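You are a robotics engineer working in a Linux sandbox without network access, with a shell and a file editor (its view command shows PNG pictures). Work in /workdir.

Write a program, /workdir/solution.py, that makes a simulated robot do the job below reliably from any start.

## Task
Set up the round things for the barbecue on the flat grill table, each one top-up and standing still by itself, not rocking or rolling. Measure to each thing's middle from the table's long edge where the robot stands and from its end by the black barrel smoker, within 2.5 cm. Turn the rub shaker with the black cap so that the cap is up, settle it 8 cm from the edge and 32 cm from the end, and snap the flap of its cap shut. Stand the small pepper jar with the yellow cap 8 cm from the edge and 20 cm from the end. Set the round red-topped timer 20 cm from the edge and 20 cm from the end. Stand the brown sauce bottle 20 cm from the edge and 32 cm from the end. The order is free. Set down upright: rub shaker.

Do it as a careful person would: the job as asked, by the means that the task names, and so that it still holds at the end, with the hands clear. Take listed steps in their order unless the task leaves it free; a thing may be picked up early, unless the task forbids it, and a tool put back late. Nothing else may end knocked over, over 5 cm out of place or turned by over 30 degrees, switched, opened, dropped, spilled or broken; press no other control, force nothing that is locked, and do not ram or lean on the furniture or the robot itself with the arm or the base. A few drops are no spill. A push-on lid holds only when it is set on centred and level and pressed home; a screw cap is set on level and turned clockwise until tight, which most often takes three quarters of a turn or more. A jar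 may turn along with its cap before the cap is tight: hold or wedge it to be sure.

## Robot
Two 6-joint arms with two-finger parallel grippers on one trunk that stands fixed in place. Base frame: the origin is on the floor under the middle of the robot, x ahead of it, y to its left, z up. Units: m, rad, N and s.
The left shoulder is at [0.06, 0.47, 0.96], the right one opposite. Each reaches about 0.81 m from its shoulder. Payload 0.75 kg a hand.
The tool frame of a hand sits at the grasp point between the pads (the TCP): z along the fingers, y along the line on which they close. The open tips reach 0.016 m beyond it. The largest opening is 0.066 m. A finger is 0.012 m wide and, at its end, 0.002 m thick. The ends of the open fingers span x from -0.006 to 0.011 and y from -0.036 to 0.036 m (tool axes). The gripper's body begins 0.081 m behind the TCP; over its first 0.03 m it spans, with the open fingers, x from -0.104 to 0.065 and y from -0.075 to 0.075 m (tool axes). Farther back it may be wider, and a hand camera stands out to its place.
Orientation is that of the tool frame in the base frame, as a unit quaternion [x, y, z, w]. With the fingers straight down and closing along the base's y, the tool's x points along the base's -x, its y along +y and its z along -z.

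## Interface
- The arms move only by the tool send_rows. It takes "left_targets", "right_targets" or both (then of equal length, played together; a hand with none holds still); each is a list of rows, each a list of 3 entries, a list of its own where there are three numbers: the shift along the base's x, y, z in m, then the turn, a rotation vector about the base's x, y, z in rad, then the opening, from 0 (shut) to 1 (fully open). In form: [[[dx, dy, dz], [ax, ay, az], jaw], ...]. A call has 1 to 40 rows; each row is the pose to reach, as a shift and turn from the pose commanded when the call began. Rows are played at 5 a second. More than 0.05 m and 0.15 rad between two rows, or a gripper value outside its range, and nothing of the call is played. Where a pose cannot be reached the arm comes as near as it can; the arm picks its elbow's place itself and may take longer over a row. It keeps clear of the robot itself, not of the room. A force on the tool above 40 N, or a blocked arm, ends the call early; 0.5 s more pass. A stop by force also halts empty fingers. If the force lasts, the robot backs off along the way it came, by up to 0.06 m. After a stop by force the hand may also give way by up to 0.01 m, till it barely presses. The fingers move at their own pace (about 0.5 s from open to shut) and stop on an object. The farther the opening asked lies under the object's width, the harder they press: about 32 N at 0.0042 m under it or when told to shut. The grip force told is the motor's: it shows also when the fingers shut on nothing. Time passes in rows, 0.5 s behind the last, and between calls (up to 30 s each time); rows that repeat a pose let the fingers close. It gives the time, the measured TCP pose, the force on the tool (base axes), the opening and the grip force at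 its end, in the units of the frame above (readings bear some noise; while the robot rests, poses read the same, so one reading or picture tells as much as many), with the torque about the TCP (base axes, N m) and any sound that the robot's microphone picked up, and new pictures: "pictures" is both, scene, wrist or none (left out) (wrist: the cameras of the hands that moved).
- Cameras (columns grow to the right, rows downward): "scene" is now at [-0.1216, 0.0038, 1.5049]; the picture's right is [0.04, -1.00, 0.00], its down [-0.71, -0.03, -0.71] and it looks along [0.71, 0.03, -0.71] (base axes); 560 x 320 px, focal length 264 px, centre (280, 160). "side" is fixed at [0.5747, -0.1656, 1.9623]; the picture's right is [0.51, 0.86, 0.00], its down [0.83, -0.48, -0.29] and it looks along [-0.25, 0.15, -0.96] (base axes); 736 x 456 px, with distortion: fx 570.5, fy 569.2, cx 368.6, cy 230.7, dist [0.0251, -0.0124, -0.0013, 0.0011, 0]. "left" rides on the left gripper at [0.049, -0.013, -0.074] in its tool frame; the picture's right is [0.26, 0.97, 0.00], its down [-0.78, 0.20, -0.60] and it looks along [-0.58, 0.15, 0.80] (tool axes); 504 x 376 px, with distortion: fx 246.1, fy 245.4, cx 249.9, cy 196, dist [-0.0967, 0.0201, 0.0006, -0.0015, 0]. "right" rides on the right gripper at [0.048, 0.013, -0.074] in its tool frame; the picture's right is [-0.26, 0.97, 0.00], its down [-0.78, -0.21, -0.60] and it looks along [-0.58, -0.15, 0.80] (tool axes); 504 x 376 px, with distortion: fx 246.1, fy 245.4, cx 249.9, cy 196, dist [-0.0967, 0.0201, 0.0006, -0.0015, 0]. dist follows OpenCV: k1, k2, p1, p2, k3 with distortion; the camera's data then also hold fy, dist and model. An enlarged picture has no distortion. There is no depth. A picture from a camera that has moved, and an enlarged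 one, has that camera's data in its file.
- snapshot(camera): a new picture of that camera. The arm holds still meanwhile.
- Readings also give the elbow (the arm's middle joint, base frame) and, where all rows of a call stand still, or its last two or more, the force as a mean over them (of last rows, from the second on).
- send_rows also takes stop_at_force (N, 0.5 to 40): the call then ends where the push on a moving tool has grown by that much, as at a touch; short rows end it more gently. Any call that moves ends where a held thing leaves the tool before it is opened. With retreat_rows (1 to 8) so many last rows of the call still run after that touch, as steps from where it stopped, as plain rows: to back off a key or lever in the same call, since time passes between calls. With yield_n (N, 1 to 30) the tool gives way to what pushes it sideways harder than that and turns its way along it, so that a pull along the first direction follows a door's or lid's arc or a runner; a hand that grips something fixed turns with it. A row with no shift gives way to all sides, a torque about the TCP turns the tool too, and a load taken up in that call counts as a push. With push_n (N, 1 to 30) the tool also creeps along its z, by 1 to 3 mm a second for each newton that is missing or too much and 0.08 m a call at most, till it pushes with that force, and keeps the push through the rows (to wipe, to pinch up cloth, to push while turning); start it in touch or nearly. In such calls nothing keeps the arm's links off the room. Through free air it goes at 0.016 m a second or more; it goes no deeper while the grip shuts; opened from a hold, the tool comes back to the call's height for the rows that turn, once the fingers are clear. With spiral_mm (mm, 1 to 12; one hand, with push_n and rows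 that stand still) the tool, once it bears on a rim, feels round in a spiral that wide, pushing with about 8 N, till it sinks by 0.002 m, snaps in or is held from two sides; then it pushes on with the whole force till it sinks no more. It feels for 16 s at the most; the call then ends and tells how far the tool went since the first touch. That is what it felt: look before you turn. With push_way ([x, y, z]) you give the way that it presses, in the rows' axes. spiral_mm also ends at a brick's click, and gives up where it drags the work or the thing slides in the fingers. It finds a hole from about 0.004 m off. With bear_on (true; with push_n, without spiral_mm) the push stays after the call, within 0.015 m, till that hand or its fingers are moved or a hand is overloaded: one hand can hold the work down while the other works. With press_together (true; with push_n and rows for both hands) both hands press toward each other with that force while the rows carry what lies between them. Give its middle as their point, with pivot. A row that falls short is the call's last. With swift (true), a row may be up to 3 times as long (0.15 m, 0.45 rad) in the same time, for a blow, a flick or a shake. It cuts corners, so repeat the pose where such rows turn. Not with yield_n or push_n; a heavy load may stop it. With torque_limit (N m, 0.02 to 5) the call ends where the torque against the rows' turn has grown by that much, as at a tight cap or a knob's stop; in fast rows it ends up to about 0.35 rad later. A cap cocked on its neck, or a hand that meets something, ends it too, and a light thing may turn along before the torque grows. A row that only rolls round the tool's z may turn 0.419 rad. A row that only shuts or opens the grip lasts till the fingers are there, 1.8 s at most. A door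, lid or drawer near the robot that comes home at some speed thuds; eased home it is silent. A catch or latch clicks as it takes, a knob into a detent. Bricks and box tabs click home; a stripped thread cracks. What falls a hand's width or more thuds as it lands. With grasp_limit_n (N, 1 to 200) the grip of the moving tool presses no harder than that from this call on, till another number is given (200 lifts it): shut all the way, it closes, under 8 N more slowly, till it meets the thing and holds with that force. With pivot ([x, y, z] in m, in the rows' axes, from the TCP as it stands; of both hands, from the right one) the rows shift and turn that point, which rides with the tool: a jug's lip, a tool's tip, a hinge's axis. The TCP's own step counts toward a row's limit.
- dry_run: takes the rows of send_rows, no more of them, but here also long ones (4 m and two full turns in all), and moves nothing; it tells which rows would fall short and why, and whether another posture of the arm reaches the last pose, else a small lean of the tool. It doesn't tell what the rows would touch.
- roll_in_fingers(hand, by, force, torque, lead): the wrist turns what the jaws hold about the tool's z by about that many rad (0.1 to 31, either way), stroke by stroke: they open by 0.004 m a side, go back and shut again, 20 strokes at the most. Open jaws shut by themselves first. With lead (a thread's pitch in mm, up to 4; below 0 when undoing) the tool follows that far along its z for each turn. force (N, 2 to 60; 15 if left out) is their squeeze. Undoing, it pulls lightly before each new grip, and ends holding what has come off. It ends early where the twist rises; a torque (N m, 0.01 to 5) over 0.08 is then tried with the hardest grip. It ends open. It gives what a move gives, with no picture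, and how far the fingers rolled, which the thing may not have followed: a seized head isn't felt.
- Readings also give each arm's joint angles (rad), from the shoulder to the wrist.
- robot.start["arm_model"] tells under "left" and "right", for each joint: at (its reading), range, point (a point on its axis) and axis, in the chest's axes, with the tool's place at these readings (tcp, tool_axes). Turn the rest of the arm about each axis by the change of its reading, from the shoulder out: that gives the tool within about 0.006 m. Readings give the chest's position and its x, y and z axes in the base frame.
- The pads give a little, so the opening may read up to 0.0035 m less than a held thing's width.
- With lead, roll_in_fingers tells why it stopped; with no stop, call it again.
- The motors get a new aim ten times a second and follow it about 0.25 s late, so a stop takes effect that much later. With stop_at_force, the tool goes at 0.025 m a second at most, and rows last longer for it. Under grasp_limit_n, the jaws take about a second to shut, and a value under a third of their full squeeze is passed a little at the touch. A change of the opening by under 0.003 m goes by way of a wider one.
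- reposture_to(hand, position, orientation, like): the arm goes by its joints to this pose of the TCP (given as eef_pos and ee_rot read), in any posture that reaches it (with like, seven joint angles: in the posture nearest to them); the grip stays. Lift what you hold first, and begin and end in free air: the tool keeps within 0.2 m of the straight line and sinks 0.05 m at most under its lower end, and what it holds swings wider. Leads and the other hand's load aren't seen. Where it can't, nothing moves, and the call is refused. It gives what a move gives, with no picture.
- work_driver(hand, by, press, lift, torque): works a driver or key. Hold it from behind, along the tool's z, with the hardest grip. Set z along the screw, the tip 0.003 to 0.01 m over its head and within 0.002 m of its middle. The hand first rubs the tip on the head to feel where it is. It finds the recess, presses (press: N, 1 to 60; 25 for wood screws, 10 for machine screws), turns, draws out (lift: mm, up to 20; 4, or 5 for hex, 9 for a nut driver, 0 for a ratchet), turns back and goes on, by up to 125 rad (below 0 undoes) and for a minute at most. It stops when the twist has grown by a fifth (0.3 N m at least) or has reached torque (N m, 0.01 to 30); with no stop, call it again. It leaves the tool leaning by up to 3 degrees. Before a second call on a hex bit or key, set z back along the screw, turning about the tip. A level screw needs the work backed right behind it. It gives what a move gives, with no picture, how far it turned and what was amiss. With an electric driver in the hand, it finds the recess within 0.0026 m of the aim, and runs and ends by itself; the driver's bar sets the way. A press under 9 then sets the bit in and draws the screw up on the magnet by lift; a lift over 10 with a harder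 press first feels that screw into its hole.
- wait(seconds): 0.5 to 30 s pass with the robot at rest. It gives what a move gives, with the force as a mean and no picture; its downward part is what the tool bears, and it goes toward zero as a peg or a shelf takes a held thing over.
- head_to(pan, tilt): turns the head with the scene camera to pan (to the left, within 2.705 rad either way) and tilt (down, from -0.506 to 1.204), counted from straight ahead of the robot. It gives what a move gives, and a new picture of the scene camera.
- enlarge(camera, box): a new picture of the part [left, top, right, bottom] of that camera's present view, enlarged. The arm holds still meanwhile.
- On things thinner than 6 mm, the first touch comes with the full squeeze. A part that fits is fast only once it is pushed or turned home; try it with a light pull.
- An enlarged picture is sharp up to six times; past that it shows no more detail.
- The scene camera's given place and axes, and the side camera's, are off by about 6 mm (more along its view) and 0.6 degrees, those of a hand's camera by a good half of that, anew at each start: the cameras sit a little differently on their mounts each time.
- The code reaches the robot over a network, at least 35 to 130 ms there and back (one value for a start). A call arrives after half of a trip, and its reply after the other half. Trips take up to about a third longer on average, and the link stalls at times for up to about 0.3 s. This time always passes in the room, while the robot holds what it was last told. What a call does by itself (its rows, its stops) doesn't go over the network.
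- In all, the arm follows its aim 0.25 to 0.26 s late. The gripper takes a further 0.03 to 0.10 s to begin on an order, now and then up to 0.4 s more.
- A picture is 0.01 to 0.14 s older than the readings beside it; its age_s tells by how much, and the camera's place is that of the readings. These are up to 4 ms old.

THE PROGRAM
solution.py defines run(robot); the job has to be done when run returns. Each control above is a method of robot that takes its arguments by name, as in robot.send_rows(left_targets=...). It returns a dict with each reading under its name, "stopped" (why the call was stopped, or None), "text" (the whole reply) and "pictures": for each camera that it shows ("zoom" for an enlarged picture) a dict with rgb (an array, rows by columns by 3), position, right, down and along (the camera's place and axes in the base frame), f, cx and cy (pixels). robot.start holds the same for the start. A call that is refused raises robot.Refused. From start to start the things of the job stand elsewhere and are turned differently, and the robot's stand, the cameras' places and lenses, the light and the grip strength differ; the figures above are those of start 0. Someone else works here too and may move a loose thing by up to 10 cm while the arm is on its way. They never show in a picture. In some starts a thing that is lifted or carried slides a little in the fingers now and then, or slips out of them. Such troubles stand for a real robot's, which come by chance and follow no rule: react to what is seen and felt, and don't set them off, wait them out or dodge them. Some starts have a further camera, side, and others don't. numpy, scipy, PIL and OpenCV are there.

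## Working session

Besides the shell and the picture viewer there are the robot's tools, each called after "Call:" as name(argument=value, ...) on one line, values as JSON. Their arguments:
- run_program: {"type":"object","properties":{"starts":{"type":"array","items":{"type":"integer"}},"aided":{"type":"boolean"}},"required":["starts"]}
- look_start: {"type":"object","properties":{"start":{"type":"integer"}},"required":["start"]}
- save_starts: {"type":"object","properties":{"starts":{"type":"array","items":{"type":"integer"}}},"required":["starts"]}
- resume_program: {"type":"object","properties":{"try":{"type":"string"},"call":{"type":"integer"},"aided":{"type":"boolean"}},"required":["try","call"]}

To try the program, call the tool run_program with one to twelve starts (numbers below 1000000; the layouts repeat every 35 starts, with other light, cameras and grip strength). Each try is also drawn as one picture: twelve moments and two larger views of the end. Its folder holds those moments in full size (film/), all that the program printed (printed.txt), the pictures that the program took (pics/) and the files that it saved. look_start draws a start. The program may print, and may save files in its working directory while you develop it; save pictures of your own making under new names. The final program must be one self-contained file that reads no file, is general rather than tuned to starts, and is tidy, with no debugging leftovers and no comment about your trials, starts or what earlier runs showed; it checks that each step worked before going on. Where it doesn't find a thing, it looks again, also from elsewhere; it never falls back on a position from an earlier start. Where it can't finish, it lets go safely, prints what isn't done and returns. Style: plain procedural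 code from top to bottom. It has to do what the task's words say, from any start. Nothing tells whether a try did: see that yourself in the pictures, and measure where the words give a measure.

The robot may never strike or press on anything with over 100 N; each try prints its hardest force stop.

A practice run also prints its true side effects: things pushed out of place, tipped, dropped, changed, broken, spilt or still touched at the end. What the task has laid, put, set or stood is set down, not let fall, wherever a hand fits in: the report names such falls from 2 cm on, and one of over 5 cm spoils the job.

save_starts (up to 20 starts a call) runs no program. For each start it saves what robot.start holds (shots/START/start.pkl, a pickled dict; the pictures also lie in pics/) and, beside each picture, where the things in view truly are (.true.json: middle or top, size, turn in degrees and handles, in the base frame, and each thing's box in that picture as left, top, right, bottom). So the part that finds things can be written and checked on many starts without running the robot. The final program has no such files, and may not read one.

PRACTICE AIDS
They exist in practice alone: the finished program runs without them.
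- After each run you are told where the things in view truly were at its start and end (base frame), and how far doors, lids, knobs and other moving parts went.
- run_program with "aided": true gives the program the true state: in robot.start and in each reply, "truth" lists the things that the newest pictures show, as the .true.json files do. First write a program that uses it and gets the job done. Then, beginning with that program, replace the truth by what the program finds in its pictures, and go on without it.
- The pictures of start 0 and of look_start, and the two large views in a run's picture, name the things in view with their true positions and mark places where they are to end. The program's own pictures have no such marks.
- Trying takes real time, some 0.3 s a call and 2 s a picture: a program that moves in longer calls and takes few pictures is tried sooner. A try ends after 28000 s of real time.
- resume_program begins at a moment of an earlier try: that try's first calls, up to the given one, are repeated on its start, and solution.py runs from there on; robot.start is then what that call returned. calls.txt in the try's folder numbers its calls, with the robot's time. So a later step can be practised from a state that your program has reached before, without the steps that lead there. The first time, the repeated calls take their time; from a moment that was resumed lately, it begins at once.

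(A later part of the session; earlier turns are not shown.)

```bash
cd /workdir; ls runs/003_start0 runs/003_start0/pics; cat runs/003_start0/calls.txt; head -c 6000 runs/003_start0/printed.txt | tail -c 4000; cat > dev/mont.py <<'E'
import sys
from PIL import Image, ImageDraw
def mont(files,out='dev/m.png',cols=3,w=None):
    ims=[Image.open(f).convert('RGB') for f in files]
    if w: ims=[m.resize((w,int(m.height*w/m.width)),Image.LANCZOS) for m in ims]
    W=max(m.width for m in ims);H=max(m.height for m in ims)
    M=Image.new('RGB',(W*min(cols,len(ims)),H*((len(ims)+cols-1)//cols)))
    for i,m in enumerate(ims):
        ImageDraw.Draw(m).text((2,2),'/'.join(files[i].split('/')[-3::2]),fill=(255,255,0))
        M.paste(m,(i%cols*W,i//cols*H))
    M.save(out)
if __name__=='__main__':
    a=sys.argv[1:]; cols=3; w=None
    while a[0].startswith('-'):
        if a[0]=='-c': cols=int(a[1])
        if a[0]=='-w': w=int(a[1])
        a=a[2:]
    mont(a,cols=cols,w=w)
E
python3 dev/mont.py runs/003_start0/pics/*zoom.png runs/003_start0/pics/*left.png
```

```text
runs/003_start0:
calls.txt
film
film.png
pics
printed.txt
solution.py

runs/003_start0/pics:
000_left.json
000_left.png
000_right.json
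000_right.png
000_scene.json
000_scene.png
000_side.json
000_side.png
001_scene.json
001_scene.png
002_zoom.json
002_zoom.png
003_zoom.json
003_zoom.png
004_zoom.json
004_zoom.png
005_zoom.json
005_zoom.png
006_zoom.json
006_zoom.png
007_zoom.json
007_zoom.png
009_left.json
009_left.png
009_scene.json
009_scene.png
010_zoom.json
010_zoom.png
012_left.json
012_left.png
012_scene.json
012_scene.png
013_zoom.json
013_zoom.png
1 1.2 s head_to
2 1.2 s enlarge
3 1.3 s enlarge
4 1.3 s enlarge
5 1.4 s enlarge
6 1.4 s enlarge
7 1.5 s enlarge
8 1.6 s dry_run
9 4.1 s send_rows
10 4.2 s enlarge
11 4.2 s dry_run
12 6.7 s send_rows
13 6.9 s enlarge
 0.0], [0.0, 1.0, 0.0], [0.0, 0.0, 1.0]]
head pan, tilt: [0.098, 0.902]
{'stopped': None, 't': 1.2, 'left_eef_pos': [0.3111, 0.2805, 1.1975], 'left_ee_rot': [0.0, 1.0, 0.003, -0.003], 'left_wrist_force': [-4.1, 3.7, -7.4], 'left_torque': [-0.2, -0.32, -0.01], 'left_width': 0.0659, 'left_finger_force': 0.0, 'left_joint angles': [0.648, -0.035, 0.0, 1.138, 0.0, 2.049, 0.646], 'left_elbow': [0.0989, 0.4411, 1.2619], 'right_eef_pos': [0.3003, -0.4706, 1.1583], 'right_ee_rot': [-0.001, 1.0, -0.001, -0.003], 'right_wrist_force': [0.2, 0.4, -0.7], 'right_torque': [0.01, -0.28, -0.02], 'right_width': 0.0659, 'right_finger_force': 0.1, 'right_joint angles': [-0.002, -0.337, 0.0, 1.585, -0.002, 1.901, -0.003], 'right_elbow': [0.017, -0.47, 1.2629], 'chest position': [0.0001, -0.0, 0.96], 'chest axes': [[1.0, 0.0, 0.0], [0.0, 1.0, 0.0], [0.0, 0.0, 1.0]], 'head pan, tilt': [0.098, 0.902], 'truth': [{'name': 'barbecue rub shaker', 'centre': [0.416, 0.294, 0.834], 'size': [0.054, 0.054, 0.131], 'yaw': -89.0, 'tilt': 90, 'foot_top_z': [0.801, 0.867]}, {'name': 'grill table front', 'top': [0.38, 0.585, 0.8], 'size': [1.6, 0.25], 'yaw': -90.0}, {'name': 'shaker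 flap', 'centre': [0.334, 0.293, 0.84], 'handles': [[0.32, 0.29, 0.846]], 'moves': 'turns', 'axis': [-0.02, -0.87, -0.5], 'pivot': [0.344, 0.296, 0.835], 'now': 62.0, 'shut_open': [0.0, 130.0]}, {'name': 'spice jar', 'centre': [0.632, 0.103, 0.85], 'size': [0.043, 0.043, 0.1], 'yaw': -109.0, 'tilt': 0, 'foot_top_z': [0.8, 0.9]}, {'name': 'kitchen timer', 'centre': [0.541, 0.063, 0.817], 'size': [0.062, 0.062, 0.034], 'yaw': -160.0, 'tilt': 0, 'foot_top_z': [0.8, 0.834]}, {'name': 'barbecue sauce bottle', 'centre': [0.722, 0.189, 0.893], 'size': [0.062, 0.059, 0.186], 'yaw': -123.0, 'tilt': 0, 'foot_top_z': [0.8, 0.986]}, {'name': 'black sifter cap', 'centre': [0.357, 0.296, 0.834], 'size': [0.055, 0.055, 0.022], 'yaw': -89.0, 'tilt': 90, 'foot_top_z': [0.802, 0.867]}, {'name': 'dinner plate', 'centre': [0.41, 0.26, 0.812], 'size': [0.27, 0.266, 0.025], 'yaw': -90.0, 'tilt': 0, 'foot_top_z': [0.8, 0.825]}]}
{'position': array([-0.1283,  0.0077,  1.4953]), 'right': array([ 0.0977, -0.9952,  0.    ]), 'down': array([-0.7809, -0.0766, -0.6199]), 'along': array([ 0.617 ,  0.0605, -0.7847]), 'f': 264.0, 'cx': 280.0, 'cy': 160.0, 'age_s': 0.046}
(320, 560, 3) {'position': array([-0.1283,  0.0077,  1.4953]), 'right': array([ 0.0977, -0.9952,  0.    ]), 'down': array([-0.7809, -0.0766, -0.6199]), 'along': array([ 0.6169,  0.0605, -0.7847]), 'f': 1408.1, 'cx': 658.7, 'cy': 224.0, 'age_s': 0.029} 5.33 times; it has an f, cx and cy of its own
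(320, 560, 3) {'position': array([-0.1283,  0.0077,  1.4953]), 'right': array([ 0.0977, -0.9952,  0.    ]), 'down': array([-0.7809, -0.0766, -0.6199]), 'along': array([ 0.6169,  0.0605, -0.7847]), 'f': 1408.1, 'cx': 312.0, 'cy': 453.3, 'age_s': 0.046} 5.33 times; it has an f, cx and cy of its own
(320, 560, 3) {'position': array([-0.1283,  0.0077,  1.4953]), 'right': array([ 0.0977, -0.9952,  0.    ]), 'down': array([-0.7809, -0.0766, -0.6199]), 'along': array([ 0.6169,  0.0605, -0.7847]), 'f': 1408.1, 'cx': 269.3, 'cy': 320.0, 'age_s': 0.039} 5.33 times; it has an f, cx and cy of its own
(320, 560, 3) {'position': array([-0.1283,  0.0077,  1.4953]), 'right': array([ 0.0977, -0.9952,  0.    ]), 'down': array([-0.7809, -0.0766, -0.6199]), 'along': array([ 0.6169,  0.0605, -0.7847]), 'f': 1408.1, 'cx': 418.7, 'cy': 586.7, 'age_s': 0.043} 5.33 times; it has an f, cx and cy of its own
(320, 560, 3) {'position': array([-0.1283,  0.0077,  1.4953]), 'right': array([ 0.0977, -0.9952,  0.    ]), 'down': array([-0.7809, -0.0766, -0.6199]), 'along': array([ 0.6169,  0.0605, -0.7847]), 'f': 528.0, 'cx': 240.0, 'cy': 160.0, 'age_s': 0.026} 2.00 times; it has an f, cx and cy of its own
(320, 560, 3) {'position': array([-0.1283,  0.0077,  1.4953]), 'right': array([ 0.0977, -0.9952,  0.    ]), 'down': array([-0.7809, -0.0767, -0.6199]), 'along': array([ 0.6169,  0.0605, -0.784
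```

View /workdir/dev/m.png

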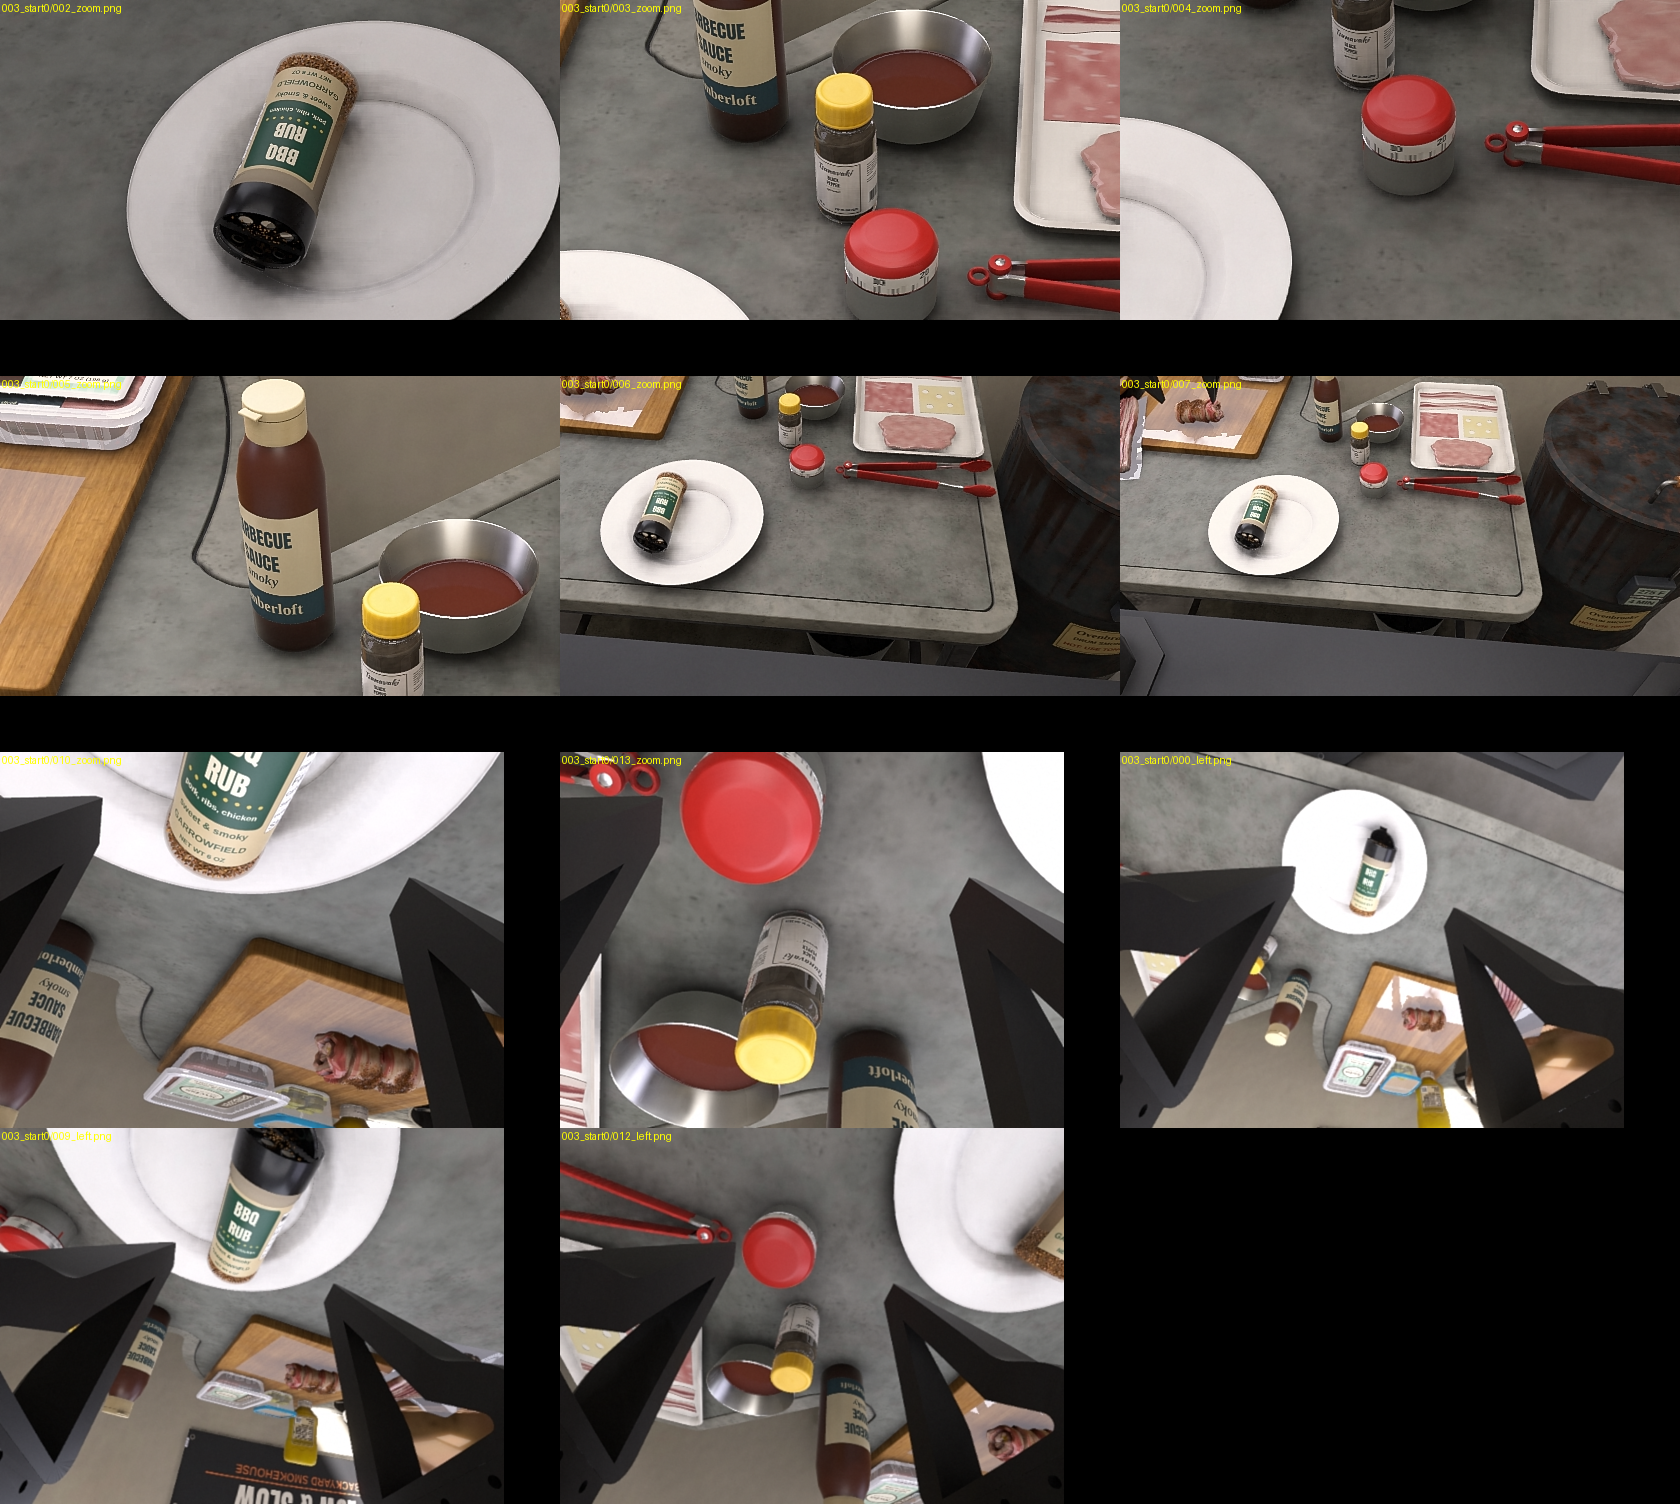

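```bash
cd /workdir; cat > dev/kin.py <<'E'
import numpy as np, pickle
from scipy.spatial.transform import Rotation as Rot
SH={'left':np.array([0.06,0.47,0.96]),'right':np.array([0.06,-0.47,0.96])}
SG={'left':np.array([-1,1,1,-1,1,-1.]),'right':np.ones(6)}
def Ry(a): c,s=np.cos(a),np.sin(a); return np.array([[c,0,s],[0,1,0],[-s,0,c]])
def Rz(a): c,s=np.cos(a),np.sin(a); return np.array([[c,-s,0],[s,c,0],[0,0,1]])
def fk(h,q):
    A=Rz(q[0])@Ry(q[1]); e=SH[h]+A@[0.0596,0,0.3]; B=A@Ry(q[2]); w=e+B[:,2]*0.3
    R=B@Rz(q[3])@Ry(q[4])@Rz(q[5]); return w+R[:,2]*0.2,R
def joints(r,h): return np.delete(r[h+'_joint angles'],2)*SG[h]
def pose(r,h): return np.array(r[h+'_eef_pos']),Rot.from_quat(r[h+'_ee_rot']).as_matrix()
def aim(az,pitch): return Rz(az)@Ry(np.pi/2+pitch)
def go(robot,r,h,p,R,jaw=1.0,step=0.03,**kw):
    p0,R0=pose(r,h); d=p-p0; rv=Rot.from_matrix(R@R0.T).as_rotvec()
    n=int(max(np.linalg.norm(d)/step,np.linalg.norm(rv)/.1))+1
    rows=[[list(d*(i+1)/n),list(rv*(i+1)/n),jaw] for i in range(n)]
    kw.setdefault('pictures','none')
    r=robot.send_rows(**{h+'_targets':rows+rows[-1:]},**kw)
    p1,R1=pose(r,h)
    print(h,'err mm',((p1-p)*1e3).round(1),'deg',np.degrees(Rot.from_matrix(R1@R.T).as_rotvec()).round(1),'F',r[h+'_wrist_force'],'w',r[h+'_width'],r['stopped'],'q',joints(r,h).round(2))
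    return r
def proj(p,X):
    d=np.array(X)-np.array(p['position']); z=d@np.array(p['along'])
    return p['cx']+p['f']*(d@np.array(p['right']))/z, p['cy']+p['f']*(d@np.array(p['down']))/z
def zoom(robot,cam,p,X,half):
    u,v=proj(p,X); H,W=p['rgb'].shape[:2]; a=half; b=half*H/W
    u=np.clip(u,a,W-a); v=np.clip(v,b,H-b)
    return robot.enlarge(camera=cam,box=[int(u-a),int(v-b),int(u+a),int(v+b)])
E
python3 - <<'E'
import sys; sys.path.insert(0,'/workdir/dev')
from kin import *
for s in range(0,25,3):
    d=pickle.load(open(f'/workdir/shots/{s}/start.pkl','rb'))
    for h in SH:
        p,R=fk(h,joints(d,h)); p1,R1=pose(d,h); print(s,h,((p-p1)*1e3).round(1),np.degrees(Rot.from_matrix(R@R1.T).as_rotvec()).round(2))
E
cat dev/kin.py > solution.py; cat >> solution.py <<'E'
def run(robot):
    th={t['name']:t for t in robot.start['truth']}
    r=robot.head_to(pan=0.0,tilt=0.9); sc=r['pictures']['scene']
    log=[]
    for h,n,z,pits in [('left','barbecue sauce bottle',0.975,(0.3,0.6)),('right','spice jar',0.87,(0.7,1.0)),('right','kitchen timer',0.825,(0.8,1.1))]:
        c=np.array(th[n]['centre']); c[2]=z
        az=np.arctan2(*(c-SH[h])[1::-1])
        for pit in pits:
            R=aim(az,pit)
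            for back in (0.14,0.07):
                p=c-R[:,2]*back
                r=go(robot,r,h,p,R)
                r=go(robot,r,h,p,R)
                r=go(robot,r,h,p,R,pictures='wrist'); log.append({k:v for k,v in r.items()})
            zoom(robot,h,r['pictures'][h],c,110)
            zoom(robot,'scene',sc,p-R[:,2]*0.07,70)
        r=go(robot,r,h,p-R[:,2]*0.1+[0,0,0.1],R)
    pickle.dump(log,open('log.pkl','wb'))
E
```

```text
0 left [-0.2 -0.5 -0.2] [ 0.02  0.13 -0.11]
0 right [-0.2 -0.3 -0.3] [ 0.01  0.08 -0.09]
3 left [-0.1  0.3 -0.1] [-0.02  0.09  0.  ]
3 right [-0.1 -0.4 -0.4] [0.   0.08 0.06]
6 left [-0.2 -0.2 -0.8] [ 0.25  0.05 -0.1 ]
6 right [ 0.4  0.  -0.2] [ 0.06 -0.04  0.  ]
9 left [ 0.1  0.2 -0.4] [-0.01  0.14 -0.06]
9 right [ 0.5  0.  -0.6] [-0.15  0.02 -0.06]
12 left [-0.   0.  -0.1] [-0.03 -0.1  -0.06]
12 right [0.1 0.  0.2] [ 0.01 -0.03  0.08]
15 left [ 0.1 -0.1 -0.5] [ 0.    0.2  -0.06]
15 right [-0.1  0.2 -0.1] [0.07 0.08 0.  ]
18 left [-0.1 -0.1 -0.3] [-0.01  0.08 -0.08]
18 right [-0.3 -0.2  0.1] [0.07 0.08 0.  ]
21 left [-0.3 -0.1 -0.2] [-0.   -0.03 -0.11]
21 right [-0.2  0.  -0.8] [0.07 0.08 0.  ]
24 left [ 0.1 -0.2 -0.6] [ 0.    0.2  -0.11]
24 right [ 0.3  0.1 -0.4] [0.07 0.01 0.06]
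```

Call:
run_program(starts=[5], aided=true)

```text
start 5: the program ran to its end; ended at 53 s after 52 calls; force stops 0; side effects: spice tipped; picture: runs/004_start5/film.png
truly, at the start (base frame, m): barbecue rub shaker middle [0.366, 0.144, 0.834], turned -89.0 degrees; grill table front top [0.33, 0.435, 0.8], turned -90.0 degrees; shaker flap middle [0.284, 0.143, 0.84], turned to 62.0 degrees (shut 0.0, open 130.0); spice jar middle [0.483, -0.078, 0.85], turned 139.0 degrees; kitchen timer middle [0.57, -0.049, 0.817], turned -13.0 degrees; barbecue sauce bottle middle [0.618, 0.054, 0.893], turned 103.0 degrees
truly, at the end (base frame, m): barbecue rub shaker middle [0.366, 0.144, 0.834], turned -89.0 degrees; grill table front top [0.33, 0.435, 0.8], turned -90.0 degrees; shaker flap middle [0.284, 0.143, 0.84], turned to 62.0 degrees (shut 0.0, open 130.0); spice jar middle [0.437, -0.109, 0.822], turned 122.0 degrees; kitchen timer middle [0.57, -0.049, 0.817], turned -13.0 degrees; barbecue sauce bottle middle [0.618, 0.054, 0.893], turned 103.0 degrees; sauce flip lid middle [0.619, 0.054, 0.991], turned to -0.0 degrees (shut 0.0, open 150.0); dial middle [0.57, -0.049, 0.848], turned to 0.0 degrees (shut 0.0, open 355.0); lid middle [0.475, -0.086, 0.822], turned 122.0 degrees; steel sauce bowl middle [0.69, -0.085, 0.826], turned -90.0 degrees; tongs middle [0.518, -0.286, 0.815], turned -90.0 degrees; pounded pork cutlet middle [0.626, -0.286, 0.807]; dinner plate middle [0.36, 0.11, 0.812], turned -90.0 degrees; ham slice middle [0.737, -0.237, 0.803], its own corners [[0.687, -0.187, 0.803], [0.687, -0.287, 0.803], [0.787, -0.287, 0.803], [0.787, -0.187, 0.803]], 100% lying open; white prep tray middle [0.735, -0.29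, 0.808], turned -90.0 degrees; black sifter cap middle [0.307, 0.146, 0.834], turned -89.0 degrees
truly, parts that move: shaker flap turns from 0 (shut) to 130 (open) degrees: 62 at the start, 62 to 62 on the way, 62 at the end; sauce flip lid turns from 0 (shut) to 150 (open) degrees: -0 at the start, -0 to -0 on the way, -0 at the end; dial turns from 0 (shut) to 355 (open) degrees: 0 at the start, 0 to 0 on the way, 0 at the end
0.27  1.98  0.09  0.01 -0.09]
right err mm [  0.6   3.2 -15.4] deg [-1.2  0.9  0.5] F [0.6, -0.1, -9.1] w 0.066 None q [ 0.75  0.2   1.71 -0.    0.69 -0.  ]
right err mm [-1.   1.4  1.5] deg [-0.2  0.1  0.2] F [7.3, 6.3, -2.8] w 0.066 None q [ 0.75  0.16  1.71 -0.    0.7   0.  ]
right err mm [0.2 0.6 2.2] deg [-0.  -0.1 -0.1] F [8.7, 9.9, -0.8] w 0.066 None q [ 0.75  0.16  1.71 -0.    0.7   0.  ]
right err mm [-4.6 -5.1 12.9] deg [ 1.3 -1.   0.1] F [-10.7, -9.2, 0.4] w 0.066 None q [ 0.74  0.3   1.69  0.01  0.55 -0.01]
right err mm [ 3.2 -0.2  0.9] deg [ 0.3 -0.4 -0.5] F [-11.3, -11.7, -0.9] w 0.066 None q [ 0.74  0.35  1.65 -0.01  0.56  0.01]
right err mm [ 1.   0.3 -0.1] deg [ 0.   0.1 -0.2] F [-10.8, -10.4, -1.6] w 0.066 None q [ 0.74  0.35  1.65  0.    0.57 -0.  ]
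right err mm [  3.    5.  -17.2] deg [-1.2  1.4  0.3] F [1.9, -0.1, -8.2] w 0.066 None q [ 0.75  0.1   1.42  0.    1.08 -0.  ]
right err mm [-3.2  0.4 20.5] deg [ 0.9 -1.5  0.4] F [0.4, 2.0, 6.5] w 0.066 None q [ 0.7   0.33  1.73 -0.    0.28 -0.  ]
right err mm [-0.7 -1.8 -1.9] deg [ 0.3 -0.1 -0.4] F [-1.7, -1.0, 5.8] w 0.066 None q [ 0.69  0.37  1.73 -0.01  0.26  0.01]
right err mm [-0.3 -1.1 -1.7] deg [-0.2  0.   0. ] F [-11.7, -9.0, -0.4] w 0.066 None q [ 0.69  0.37  1.72 -0.    0.28  0.  ]
right err mm [-0.2 -1.6 -2.2] deg [ 0.   0.1 -0.3] F [-11.6, -9.3, 1.0] w 0.066 None q [0.69 0.6  1.53 0.   0.25 0.  ]
right err mm [-0.3 -1.3 -2.1] deg [-0.2  0.   0. ] F [-12.6, -9.8, 1.6] w 0.066 None q [ 0.69  0.6   1.53  0.    0.25 -0.  ]
right err mm [ 0.5  0.  -0. ] deg [-0.2  0.   0. ] F [-12.3, -9.8, 1.5] w 0.066 None q [ 0.69  0.6   1.52  0.    0.26 -0.  ]
right err mm [ -1.2   1.3 -13.2] deg [-0.5  1.1  0.3] F [-6.4, -5.2, -6.7] w 0.066 None q [ 0.69  0.59  1.18  0.01  0.92 -0.01]
right err mm [ 1.   0.7 -9.2] deg [-0.6  0.7 -0.1] F [0.5, -0.2, -7.7] w 0.066 None q [0.69 0.59 1.17 0.   0.93 0.  ]
right err mm [1.2 0.8 1. ] deg [-0.2  0.1 -0. ] F [8.7, 7.1, -3.9] w 0.066 None q [0.69 0.58 1.16 0.   0.94 0.  ]
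right err mm [-1.5 -1.7 22.6] deg [ 1.1 -1.2 -0.1] F [-15.0, -13.3, 0.7] w 0.066 None q [0.69 0.7  1.09 0.   0.85 0.  ]
right err mm [1.3 0.7 1.6] deg [ 0.5 -0.5 -0.1] F [-17.2, -14.1, -1.5] w 0.066 None q [0.69 0.75 1.07 0.   0.84 0.  ]
right err mm [ 0.8 -0.8 -1. ] deg [-0.2 -0.2  0.1] F [-14.4, -13.7, -1.3] w 0.066 None q [ 0.69  0.75  1.07 -0.    0.85  0.  ]
right err mm [  6.1   4.2 -19.8] deg [-1.4  1.3 -0.1] F [-1.3, -1.9, -9.2] w 0.066 None q [ 0.69  0.57  0.8  -0.    1.33  0.  ]
```

```bash
cd /workdir; ls runs/004_start5 runs/004_start5/pics | tr '\n' ' '; head -24 runs/004_start5/printed.txt; python3 dev/mont.py runs/004_start5/pics/*zoom.png
```

```text
runs/004_start5: calls.txt film film.png log.pkl pics printed.txt solution.py  runs/004_start5/pics: 000_left.json 000_left.png 000_right.json 000_right.png 000_scene.json 000_scene.png 000_side.json 000_side.png 001_scene.json 001_scene.png 004_left.json 004_left.png 008_left.json 008_left.png 009_zoom.json 009_zoom.png 010_zoom.json 010_zoom.png 014_left.json 014_left.png 017_left.json 017_left.png 018_zoom.json 018_zoom.png 019_zoom.json 019_zoom.png 024_right.json 024_right.png 028_right.json 028_right.png 029_zoom.json 029_zoom.png 030_zoom.json 030_zoom.png 034_right.json 034_right.png 037_right.json 037_right.png 038_zoom.json 038_zoom.png 039_zoom.json 039_zoom.png 044_right.json 044_right.png 048_right.json 048_right.png 049_zoom.json 049_zoom.png 050_zoom.json 050_zoom.png 053_right.json 053_right.png 057_right.json 057_right.png 058_zoom.json 058_zoom.png 059_zoom.json 059_zoom.png left err mm [-33.9  54.4  16. ] deg [ 3.8 11.3  4.7] F [-8.9, 7.5, 0.3] w 0.066 None q [-0.6  -0.    2.03  0.35  0.04 -0.42]
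left err mm [-32.9  52.1  15. ] deg [ 3.7 10.8  4.3] F [-9.7, 7.2, 0.6] w 0.066 None q [-0.6   0.    2.03  0.36  0.03 -0.43]
left err mm [-31.8  50.4  14.6] deg [ 3.7 10.8  4.3] F [-10.1, 8.7, -0.3] w 0.066 None q [-0.6   0.01  2.02  0.38  0.03 -0.44]
left err mm [-83.6  88.4  34.6] deg [ 3.4 10.3  3.9] F [-10.3, 7.3, 0.9] w 0.066 None q [-0.6   0.02  2.02  0.38  0.01 -0.44]
left err mm [-81.6  87.1  33.6] deg [ 3.5 10.3  3.7] F [-10.8, 8.1, -0.7] w 0.066 None q [-0.6   0.03  2.01  0.39  0.01 -0.45]
left err mm [ 0.1 -0.6 -1.9] deg [-0.1  0.2  0.2] F [-12.2, 9.5, 2.7] w 0.066 None q [-0.64  0.44  1.67 -0.01 -0.24  0.01]
left err mm [  2.6  -3.6 -18.4] deg [ 1.1  1.2 -0.4] F [-0.9, -0.7, -9.5] w 0.066 None q [-0.64  0.26  1.59 -0.01  0.35  0.01]
left err mm [ 0.4 -1.9 -0.3] deg [-0.   0.2 -0.1] F [2.1, -1.1, -8.4] w 0.066 None q [-0.64  0.23  1.58 -0.01  0.36  0.  ]
left err mm [ 1.1 -0.8  4.7] deg [-0.3 -0.4 -0.3] F [12.8, -11.2, 1.3] w 0.066 None q [-0.64  0.22  1.58 -0.01  0.36  0.02]
left err mm [-4.4  6.2 15. ] deg [-0.6 -1.1  0.2] F [-14.0, 11.4, -1.8] w 0.066 None q [-0.64  0.4   1.42  0.01  0.33 -0.01]
left err mm [ 0.8 -0.   1.2] deg [-0.3 -0.4  0.3] F [-15.1, 12.4, -3.6] w 0.066 None q [-0.64  0.45  1.39  0.02  0.33 -0.02]
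left err mm [-0.1 -1.5  0.6] deg [-0.2 -0.1 -0.2] F [-11.6, 7.5, -1.5] w 0.066 None q [-0.64  0.45  1.38 -0.    0.34  0.  ]
left err mm [  6.6  -6.8 -22. ] deg [ 1.3  1.8 -0.4] F [0.9, -1.5, -8.7] w 0.066 None q [-0.64  0.16  1.35 -0.01  0.71  0.01]
right err mm [-2.6 -2.5 -1. ] deg [-0.1 -0.1 -0. ] F [-5.1, -4.8, 4.4] w 0.066 None q [ 0.75  0.02  2.15 -0.01  0.1   0.01]
right err mm [-0.9 -0.5 -1.2] deg [-0.  -0.1  0.1] F [-8.0, -8.6, 0.5] w 0.066 None q [ 0.75  0.03  2.14  0.    0.1  -0.  ]
right err mm [ 0.1  1.  -0.4] deg [ 0.2 -0.1  0.1] F [-8.9, -8.5, -0.4] w 0.066 None q [ 0.75  0.04  2.14  0.01  0.1  -0.01]
right err mm [ 0.5 -2.3 -2.3] deg [-0.3  0.7 -0.3] F [-9.6, -7.1, 4.1] w 0.066 None q [ 0.74  0.27  1.98  0.09  0.03 -0.09]
right err mm [ 0.2 -0.7 -1.4] deg [-0.3  0.4 -0. ] F [-7.1, -8.4, 2.9] w 0.066 None q [ 0.74  0.27  1.98  0.1   0.03 -0.11]
right err mm [1.  1.5 0.8] deg [ 0.4 -0.2 -0.1] F [-2.2, -3.5, 3.5] w 0.066 None q [ 0.75  0.27  1.98  0.09  0.01 -0.09]
right err mm [  0.6   3.2 -15.4] deg [-1.2  0.9  0.5] F [0.6, -0.1, -9.1] w 0.066 None q [ 0.75  0.2   1.71 -0.    0.69 -0.  ]
right err mm [-1.   1.4  1.5] deg [-0.2  0.1  0.2] F [7.3, 6.3, -2.8] w 0.066 None q [ 0.75  0.16  1.71 -0.    0.7   0.  ]
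right err mm [0.2 0.6 2.2] deg [-0.  -0.1 -0.1] F [8.7, 9.9, -0.8] w 0.066 None q [ 0.75  0.16  1.71 -0.    0.7   0.  ]
right err mm [-4.6 -5.1 12.9] deg [ 1.3 -1.   0.1] F [-10.7, -9.2, 0.4] w 0.066 None q [ 0.74  0.3   1.69  0.01  0.55 -0.01]
right err mm [ 3.2 -0.2  0.9] deg [ 0.3 -0.4 -0.5] F [-11.3, -11.7, -0.9] w 0.066 None q [ 0.74  0.35  1.65 -0.01  0.56  0.01]
```

View /workdir/dev/m.png

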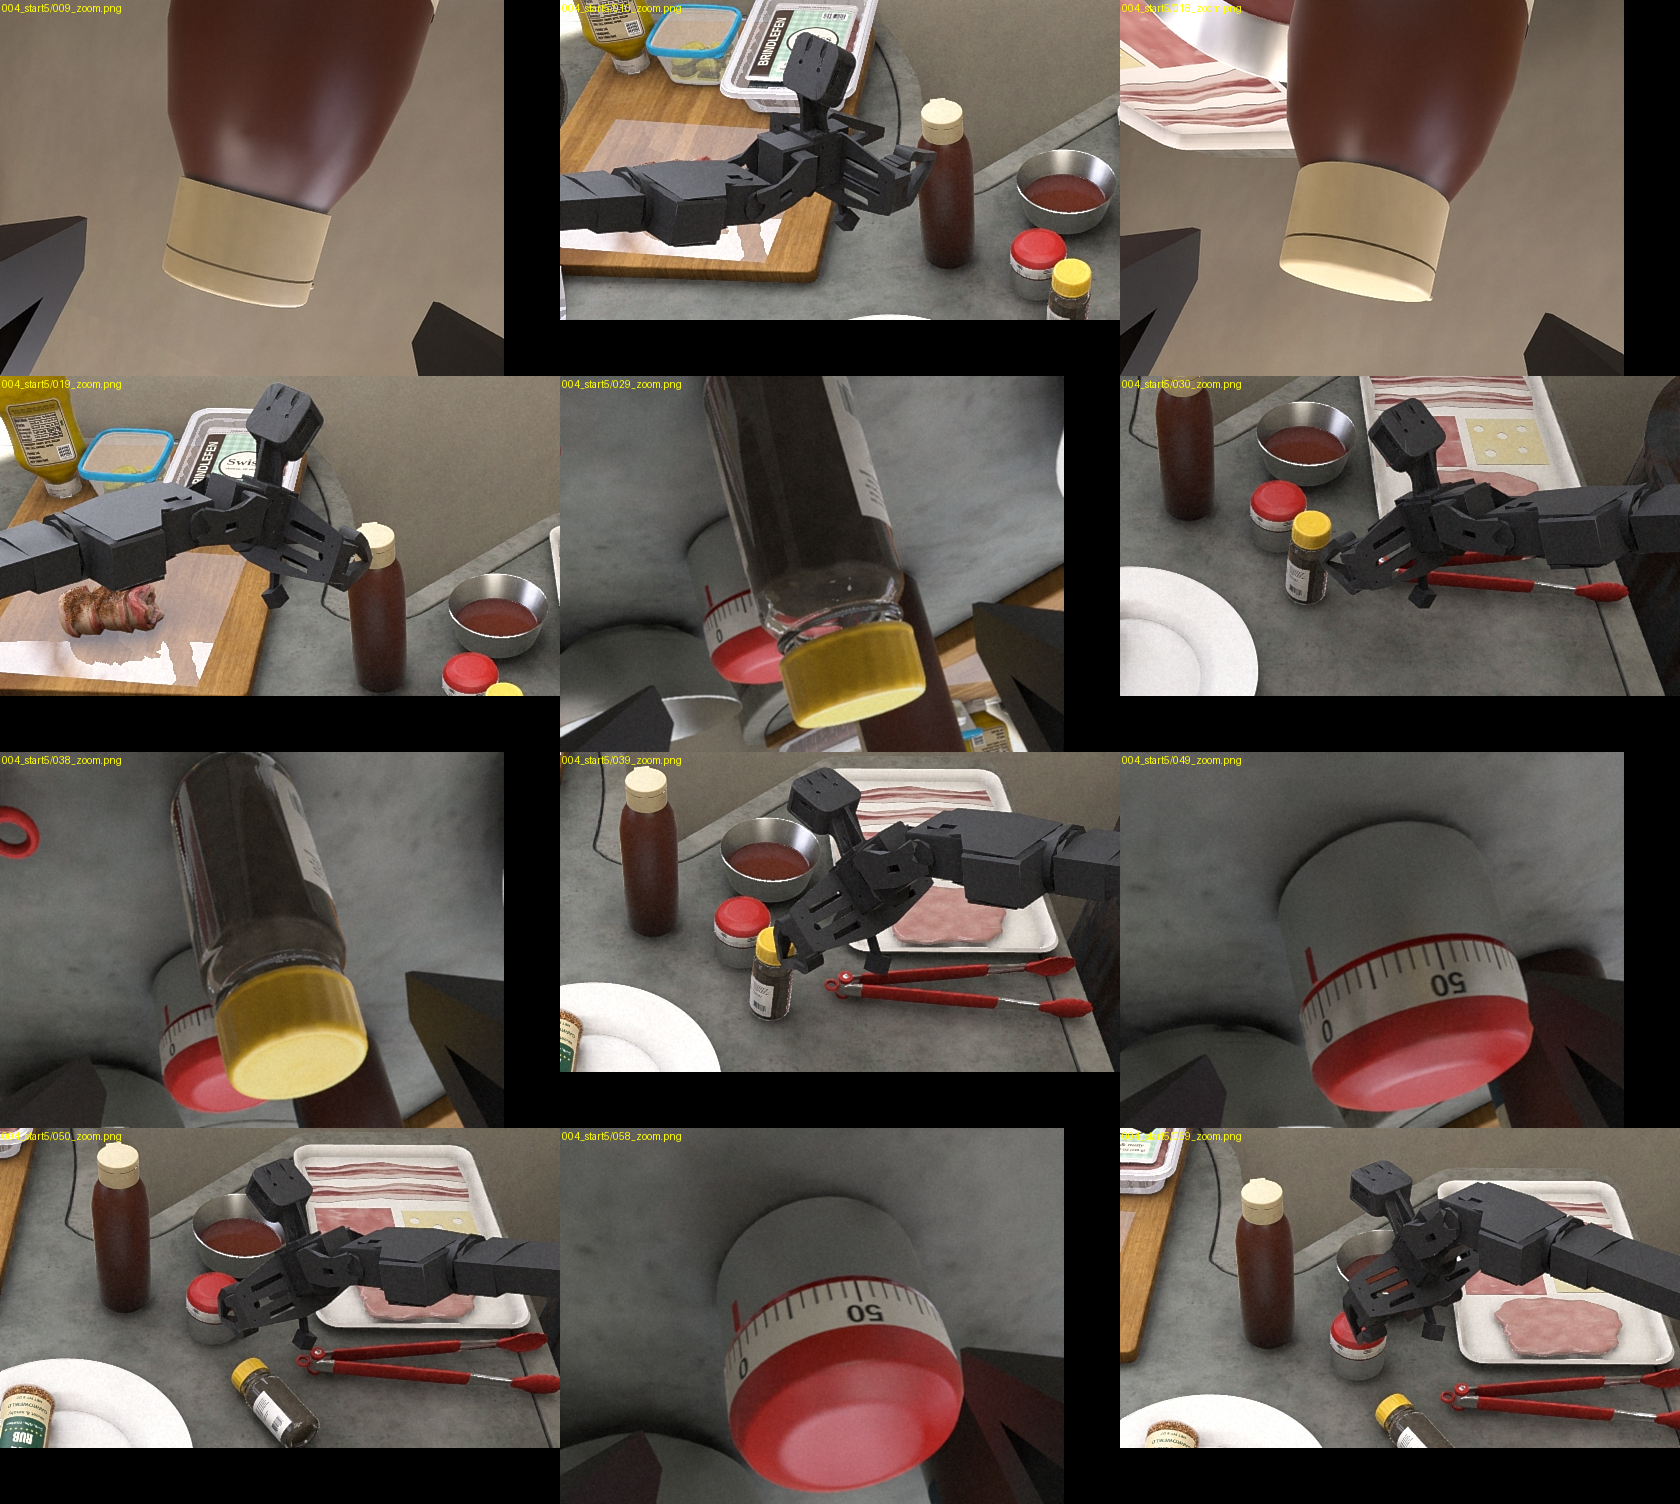

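```bash
cd /workdir; cat >> dev/kin.py <<'E'
def ik(h,p,R):
    w=p-R[:,2]*0.2-SH[h]; q0=np.arctan2(w[1],w[0]); rr=np.hypot(w[0],w[1]); D=np.linalg.norm(w)
    L1=np.hypot(0.0596,0.3); off=np.arctan2(0.0596,0.3)
    b=np.arccos(np.clip((D*D-L1*L1-0.09)/(2*L1*0.3),-1,1))
    a=np.arctan2(rr,w[2])-np.arctan2(0.3*np.sin(b),L1+0.3*np.cos(b))
    q1=a-off; q2=b+off
    M=(Rz(q0)@Ry(q1+q2)).T@R
    return np.array([q0,q1,q2,np.arctan2(M[1,2],M[0,2]),np.arccos(np.clip(M[2,2],-1,1)),np.arctan2(M[2,1],-M[2,0])])
E
cat dev/kin.py > solution.py; cat >> solution.py <<'E'
def run(robot):
    rng=np.random.default_rng(1)
    r=robot.start; log=[]
    for h in ('left','right'):
        cp,cR=pose(r,h); qc=ik(h,cp,cR); sg=1 if h=='right' else -1
        for k in range(45):
            if k%3==0:
                while True:
                    q=np.array([sg*rng.uniform(0,0.7),rng.uniform(-0.4,0.8),rng.uniform(0.6,2.0),rng.uniform(-.6,.6),rng.uniform(0.3,1.5),rng.uniform(-.6,.6)])
                    p,R=fk(h,q)
                    if 1.08<p[2]<1.3 and p[0]>0.28 and p[0]<0.65 and -sg*p[1]>0.05: break
            else: q=qc+rng.normal(0,0.04,6)
            n=int(np.abs(q-qc).max()/0.05)+2
            rows=[]
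            for i in range(n):
                p,R=fk(h,qc+(q-qc)*(i+1)/n); rows.append([list(p-cp),list(Rot.from_matrix(R@cR.T).as_rotvec()),1.0])
            r0=r
            r=robot.send_rows(**{h+'_targets':rows[:39]+[rows[:39][-1]]*(k%2)})
            qc=qc+(q-qc)*min(n,39)/n; cp,cR=fk(h,qc)
            log.append((h,qc.copy(),joints(r0,h),joints(r,h),r[h+'_wrist_force'],r[h+'_torque'],k%2,r['stopped'],'reach' in r['text']))
    pickle.dump(log,open('log.pkl','wb'))
E
python3 -c "
import pickle
l=pickle.load(open('runs/004_start5/log.pkl','rb'))
print([x for x in l[0]['text'].split('\n') if 'reach' in x or 'short' in x])"
```

```text
["left hand out of reach, approached as far as the arm can: row 1 (row 1: the arm can't take that pose from this posture; short by 0.021 m and 0.07 rad)"]
```

Call:
run_program(starts=[5,8])

```text
start 5: the program ran to its end; ended at 192 s after 90 calls; force stops 0; side effects: none; picture: runs/005_start5/film.png
truly, at the start (base frame, m): barbecue rub shaker middle [0.366, 0.144, 0.834], turned -89.0 degrees; grill table front top [0.33, 0.435, 0.8], turned -90.0 degrees; shaker flap middle [0.284, 0.143, 0.84], turned to 62.0 degrees (shut 0.0, open 130.0); spice jar middle [0.483, -0.078, 0.85], turned 139.0 degrees; kitchen timer middle [0.57, -0.049, 0.817], turned -13.0 degrees; barbecue sauce bottle middle [0.618, 0.054, 0.893], turned 103.0 degrees
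truly, at the end (base frame, m): barbecue rub shaker middle [0.366, 0.144, 0.834], turned -89.0 degrees; grill table front top [0.33, 0.435, 0.8], turned -90.0 degrees; shaker flap middle [0.284, 0.143, 0.84], turned to 62.0 degrees (shut 0.0, open 130.0); spice jar middle [0.483, -0.078, 0.85], turned 139.0 degrees; kitchen timer middle [0.57, -0.049, 0.817], turned -13.0 degrees; barbecue sauce bottle middle [0.618, 0.054, 0.893], turned 103.0 degrees; bacon-wrapped pork roll middle [0.688, 0.384, 0.843]; sauce flip lid middle [0.619, 0.054, 0.991], turned to -0.0 degrees (shut 0.0, open 150.0); clear zip bag middle [0.716, 0.387, 0.82], its own corners [[0.605, 0.535, 0.82], [0.579, 0.263, 0.82], [0.828, 0.239, 0.82], [0.854, 0.511, 0.82]], 100% lying open; lid middle [0.483, -0.078, 0.894], turned 139.0 degrees; slab of sliced bacon middle [0.604, 0.574, 0.826]; bacon wrapper middle [0.596, 0.598, 0.818], its own corners [[0.437, 0.64, 0.823], [0.479, 0.468, 0.8], [0.775, 0.565, 0.822], [0.632, 0.696, 0.87]], 99% lying open; bamboo cutting board middle [0.84, 0.387, 0.81], turned -92.0 degrees; dial middle [0.57, -0.049, 0.848], turned to 0.0 degrees (shut 0.0, open 355.0); black sifter cap middle [0.307, 0.146, 0.834], turned -89.0 degrees; dinner plate middle [0.36, 0.11, 0.812], turned -90.0 degrees
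truly, parts that move: shaker flap turns from 0 (shut) to 130 (open) degrees: 62 at the start, 62 to 62 on the way, 62 at the end; sauce flip lid turns from 0 (shut) to 150 (open) degrees: -0 at the start, -0 to -0 on the way, -0 at the end; dial turns from 0 (shut) to 355 (open) degrees: 0 at the start, 0 to 0 on the way, 0 at the end; smoker lid turns from 0 (shut) to 102 (open) degrees: -0 at the start, -0 to -0 on the way, -0 at the end; smoker chimney cap turns from 0 (shut) to 100 (open) degrees: 100 at the start, 100 to 100 on the way, 100 at the end

start 8: the program ran to its end; ended at 193 s after 90 calls; force stops 0; side effects: none; picture: runs/005_start8/film.png
truly, at the start (base frame, m): barbecue rub shaker middle [0.416, 0.294, 0.834], turned -89.0 degrees; grill table front top [0.38, 0.585, 0.8], turned -90.0 degrees; shaker flap middle [0.334, 0.293, 0.84], turned to 62.0 degrees (shut 0.0, open 130.0); spice jar middle [0.547, 0.072, 0.85], turned 124.0 degrees; kitchen timer middle [0.616, 0.158, 0.817], turned 149.0 degrees; barbecue sauce bottle middle [0.743, 0.218, 0.893], turned 75.0 degrees; black sifter cap middle [0.357, 0.296, 0.834], turned -89.0 degrees; dinner plate middle [0.41, 0.26, 0.812], turned -90.0 degrees; lid middle [0.547, 0.072, 0.894], turned 124.0 degrees
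truly, at the end (base frame, m): barbecue rub shaker middle [0.416, 0.294, 0.834], turned -89.0 degrees; grill table front top [0.38, 0.585, 0.8], turned -90.0 degrees; shaker flap middle [0.334, 0.293, 0.84], turned to 62.0 degrees (shut 0.0, open 130.0); spice jar middle [0.547, 0.072, 0.85], turned 124.0 degrees; kitchen timer middle [0.616, 0.158, 0.817], turned 149.0 degrees; barbecue sauce bottle middle [0.743, 0.218, 0.893], turned 75.0 degrees; sauce flip lid middle [0.744, 0.218, 0.991], turned to -0.0 degrees (shut 0.0, open 150.0); dial middle [0.616, 0.158, 0.848], turned to 0.0 degrees (shut 0.0, open 355.0); dinner plate middle [0.41, 0.26, 0.812], turned -90.0 degrees; black sifter cap middle [0.357, 0.296, 0.834], turned -89.0 degrees; lid middle [0.547, 0.072, 0.894], turned 124.0 degrees; bacon-wrapped pork roll middle [0.738, 0.534, 0.843]; clear zip bag middle [0.766, 0.537, 0.82], its own corners [[0.655, 0.685, 0.82], [0.629, 0.413, 0.82], [0.878, 0.389, 0.82], [0.904, 0.661, 0.82]], 100% lying open; steel sauce bowl middle [0.74, 0.065, 0.826], turned -90.0 degrees; tongs middle [0.568, -0.136, 0.815], turned -90.0 degrees
truly, parts that move: shaker flap turns from 0 (shut) to 130 (open) degrees: 62 at the start, 62 to 62 on the way, 62 at the end; dial turns from 0 (shut) to 355 (open) degrees: 0 at the start, 0 to 0 on the way, 0 at the end; sauce flip lid turns from 0 (shut) to 150 (open) degrees: -0 at the start, -0 to -0 on the way, -0 at the end; smoker lid turns from 0 (shut) to 102 (open) degrees: -0 at the start, -0 to -0 on the way, -0 at the end; smoker chimney cap turns from 0 (shut) to 100 (open) degrees: 100 at the start, 100 to 100 on the way, 100 at the end
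```

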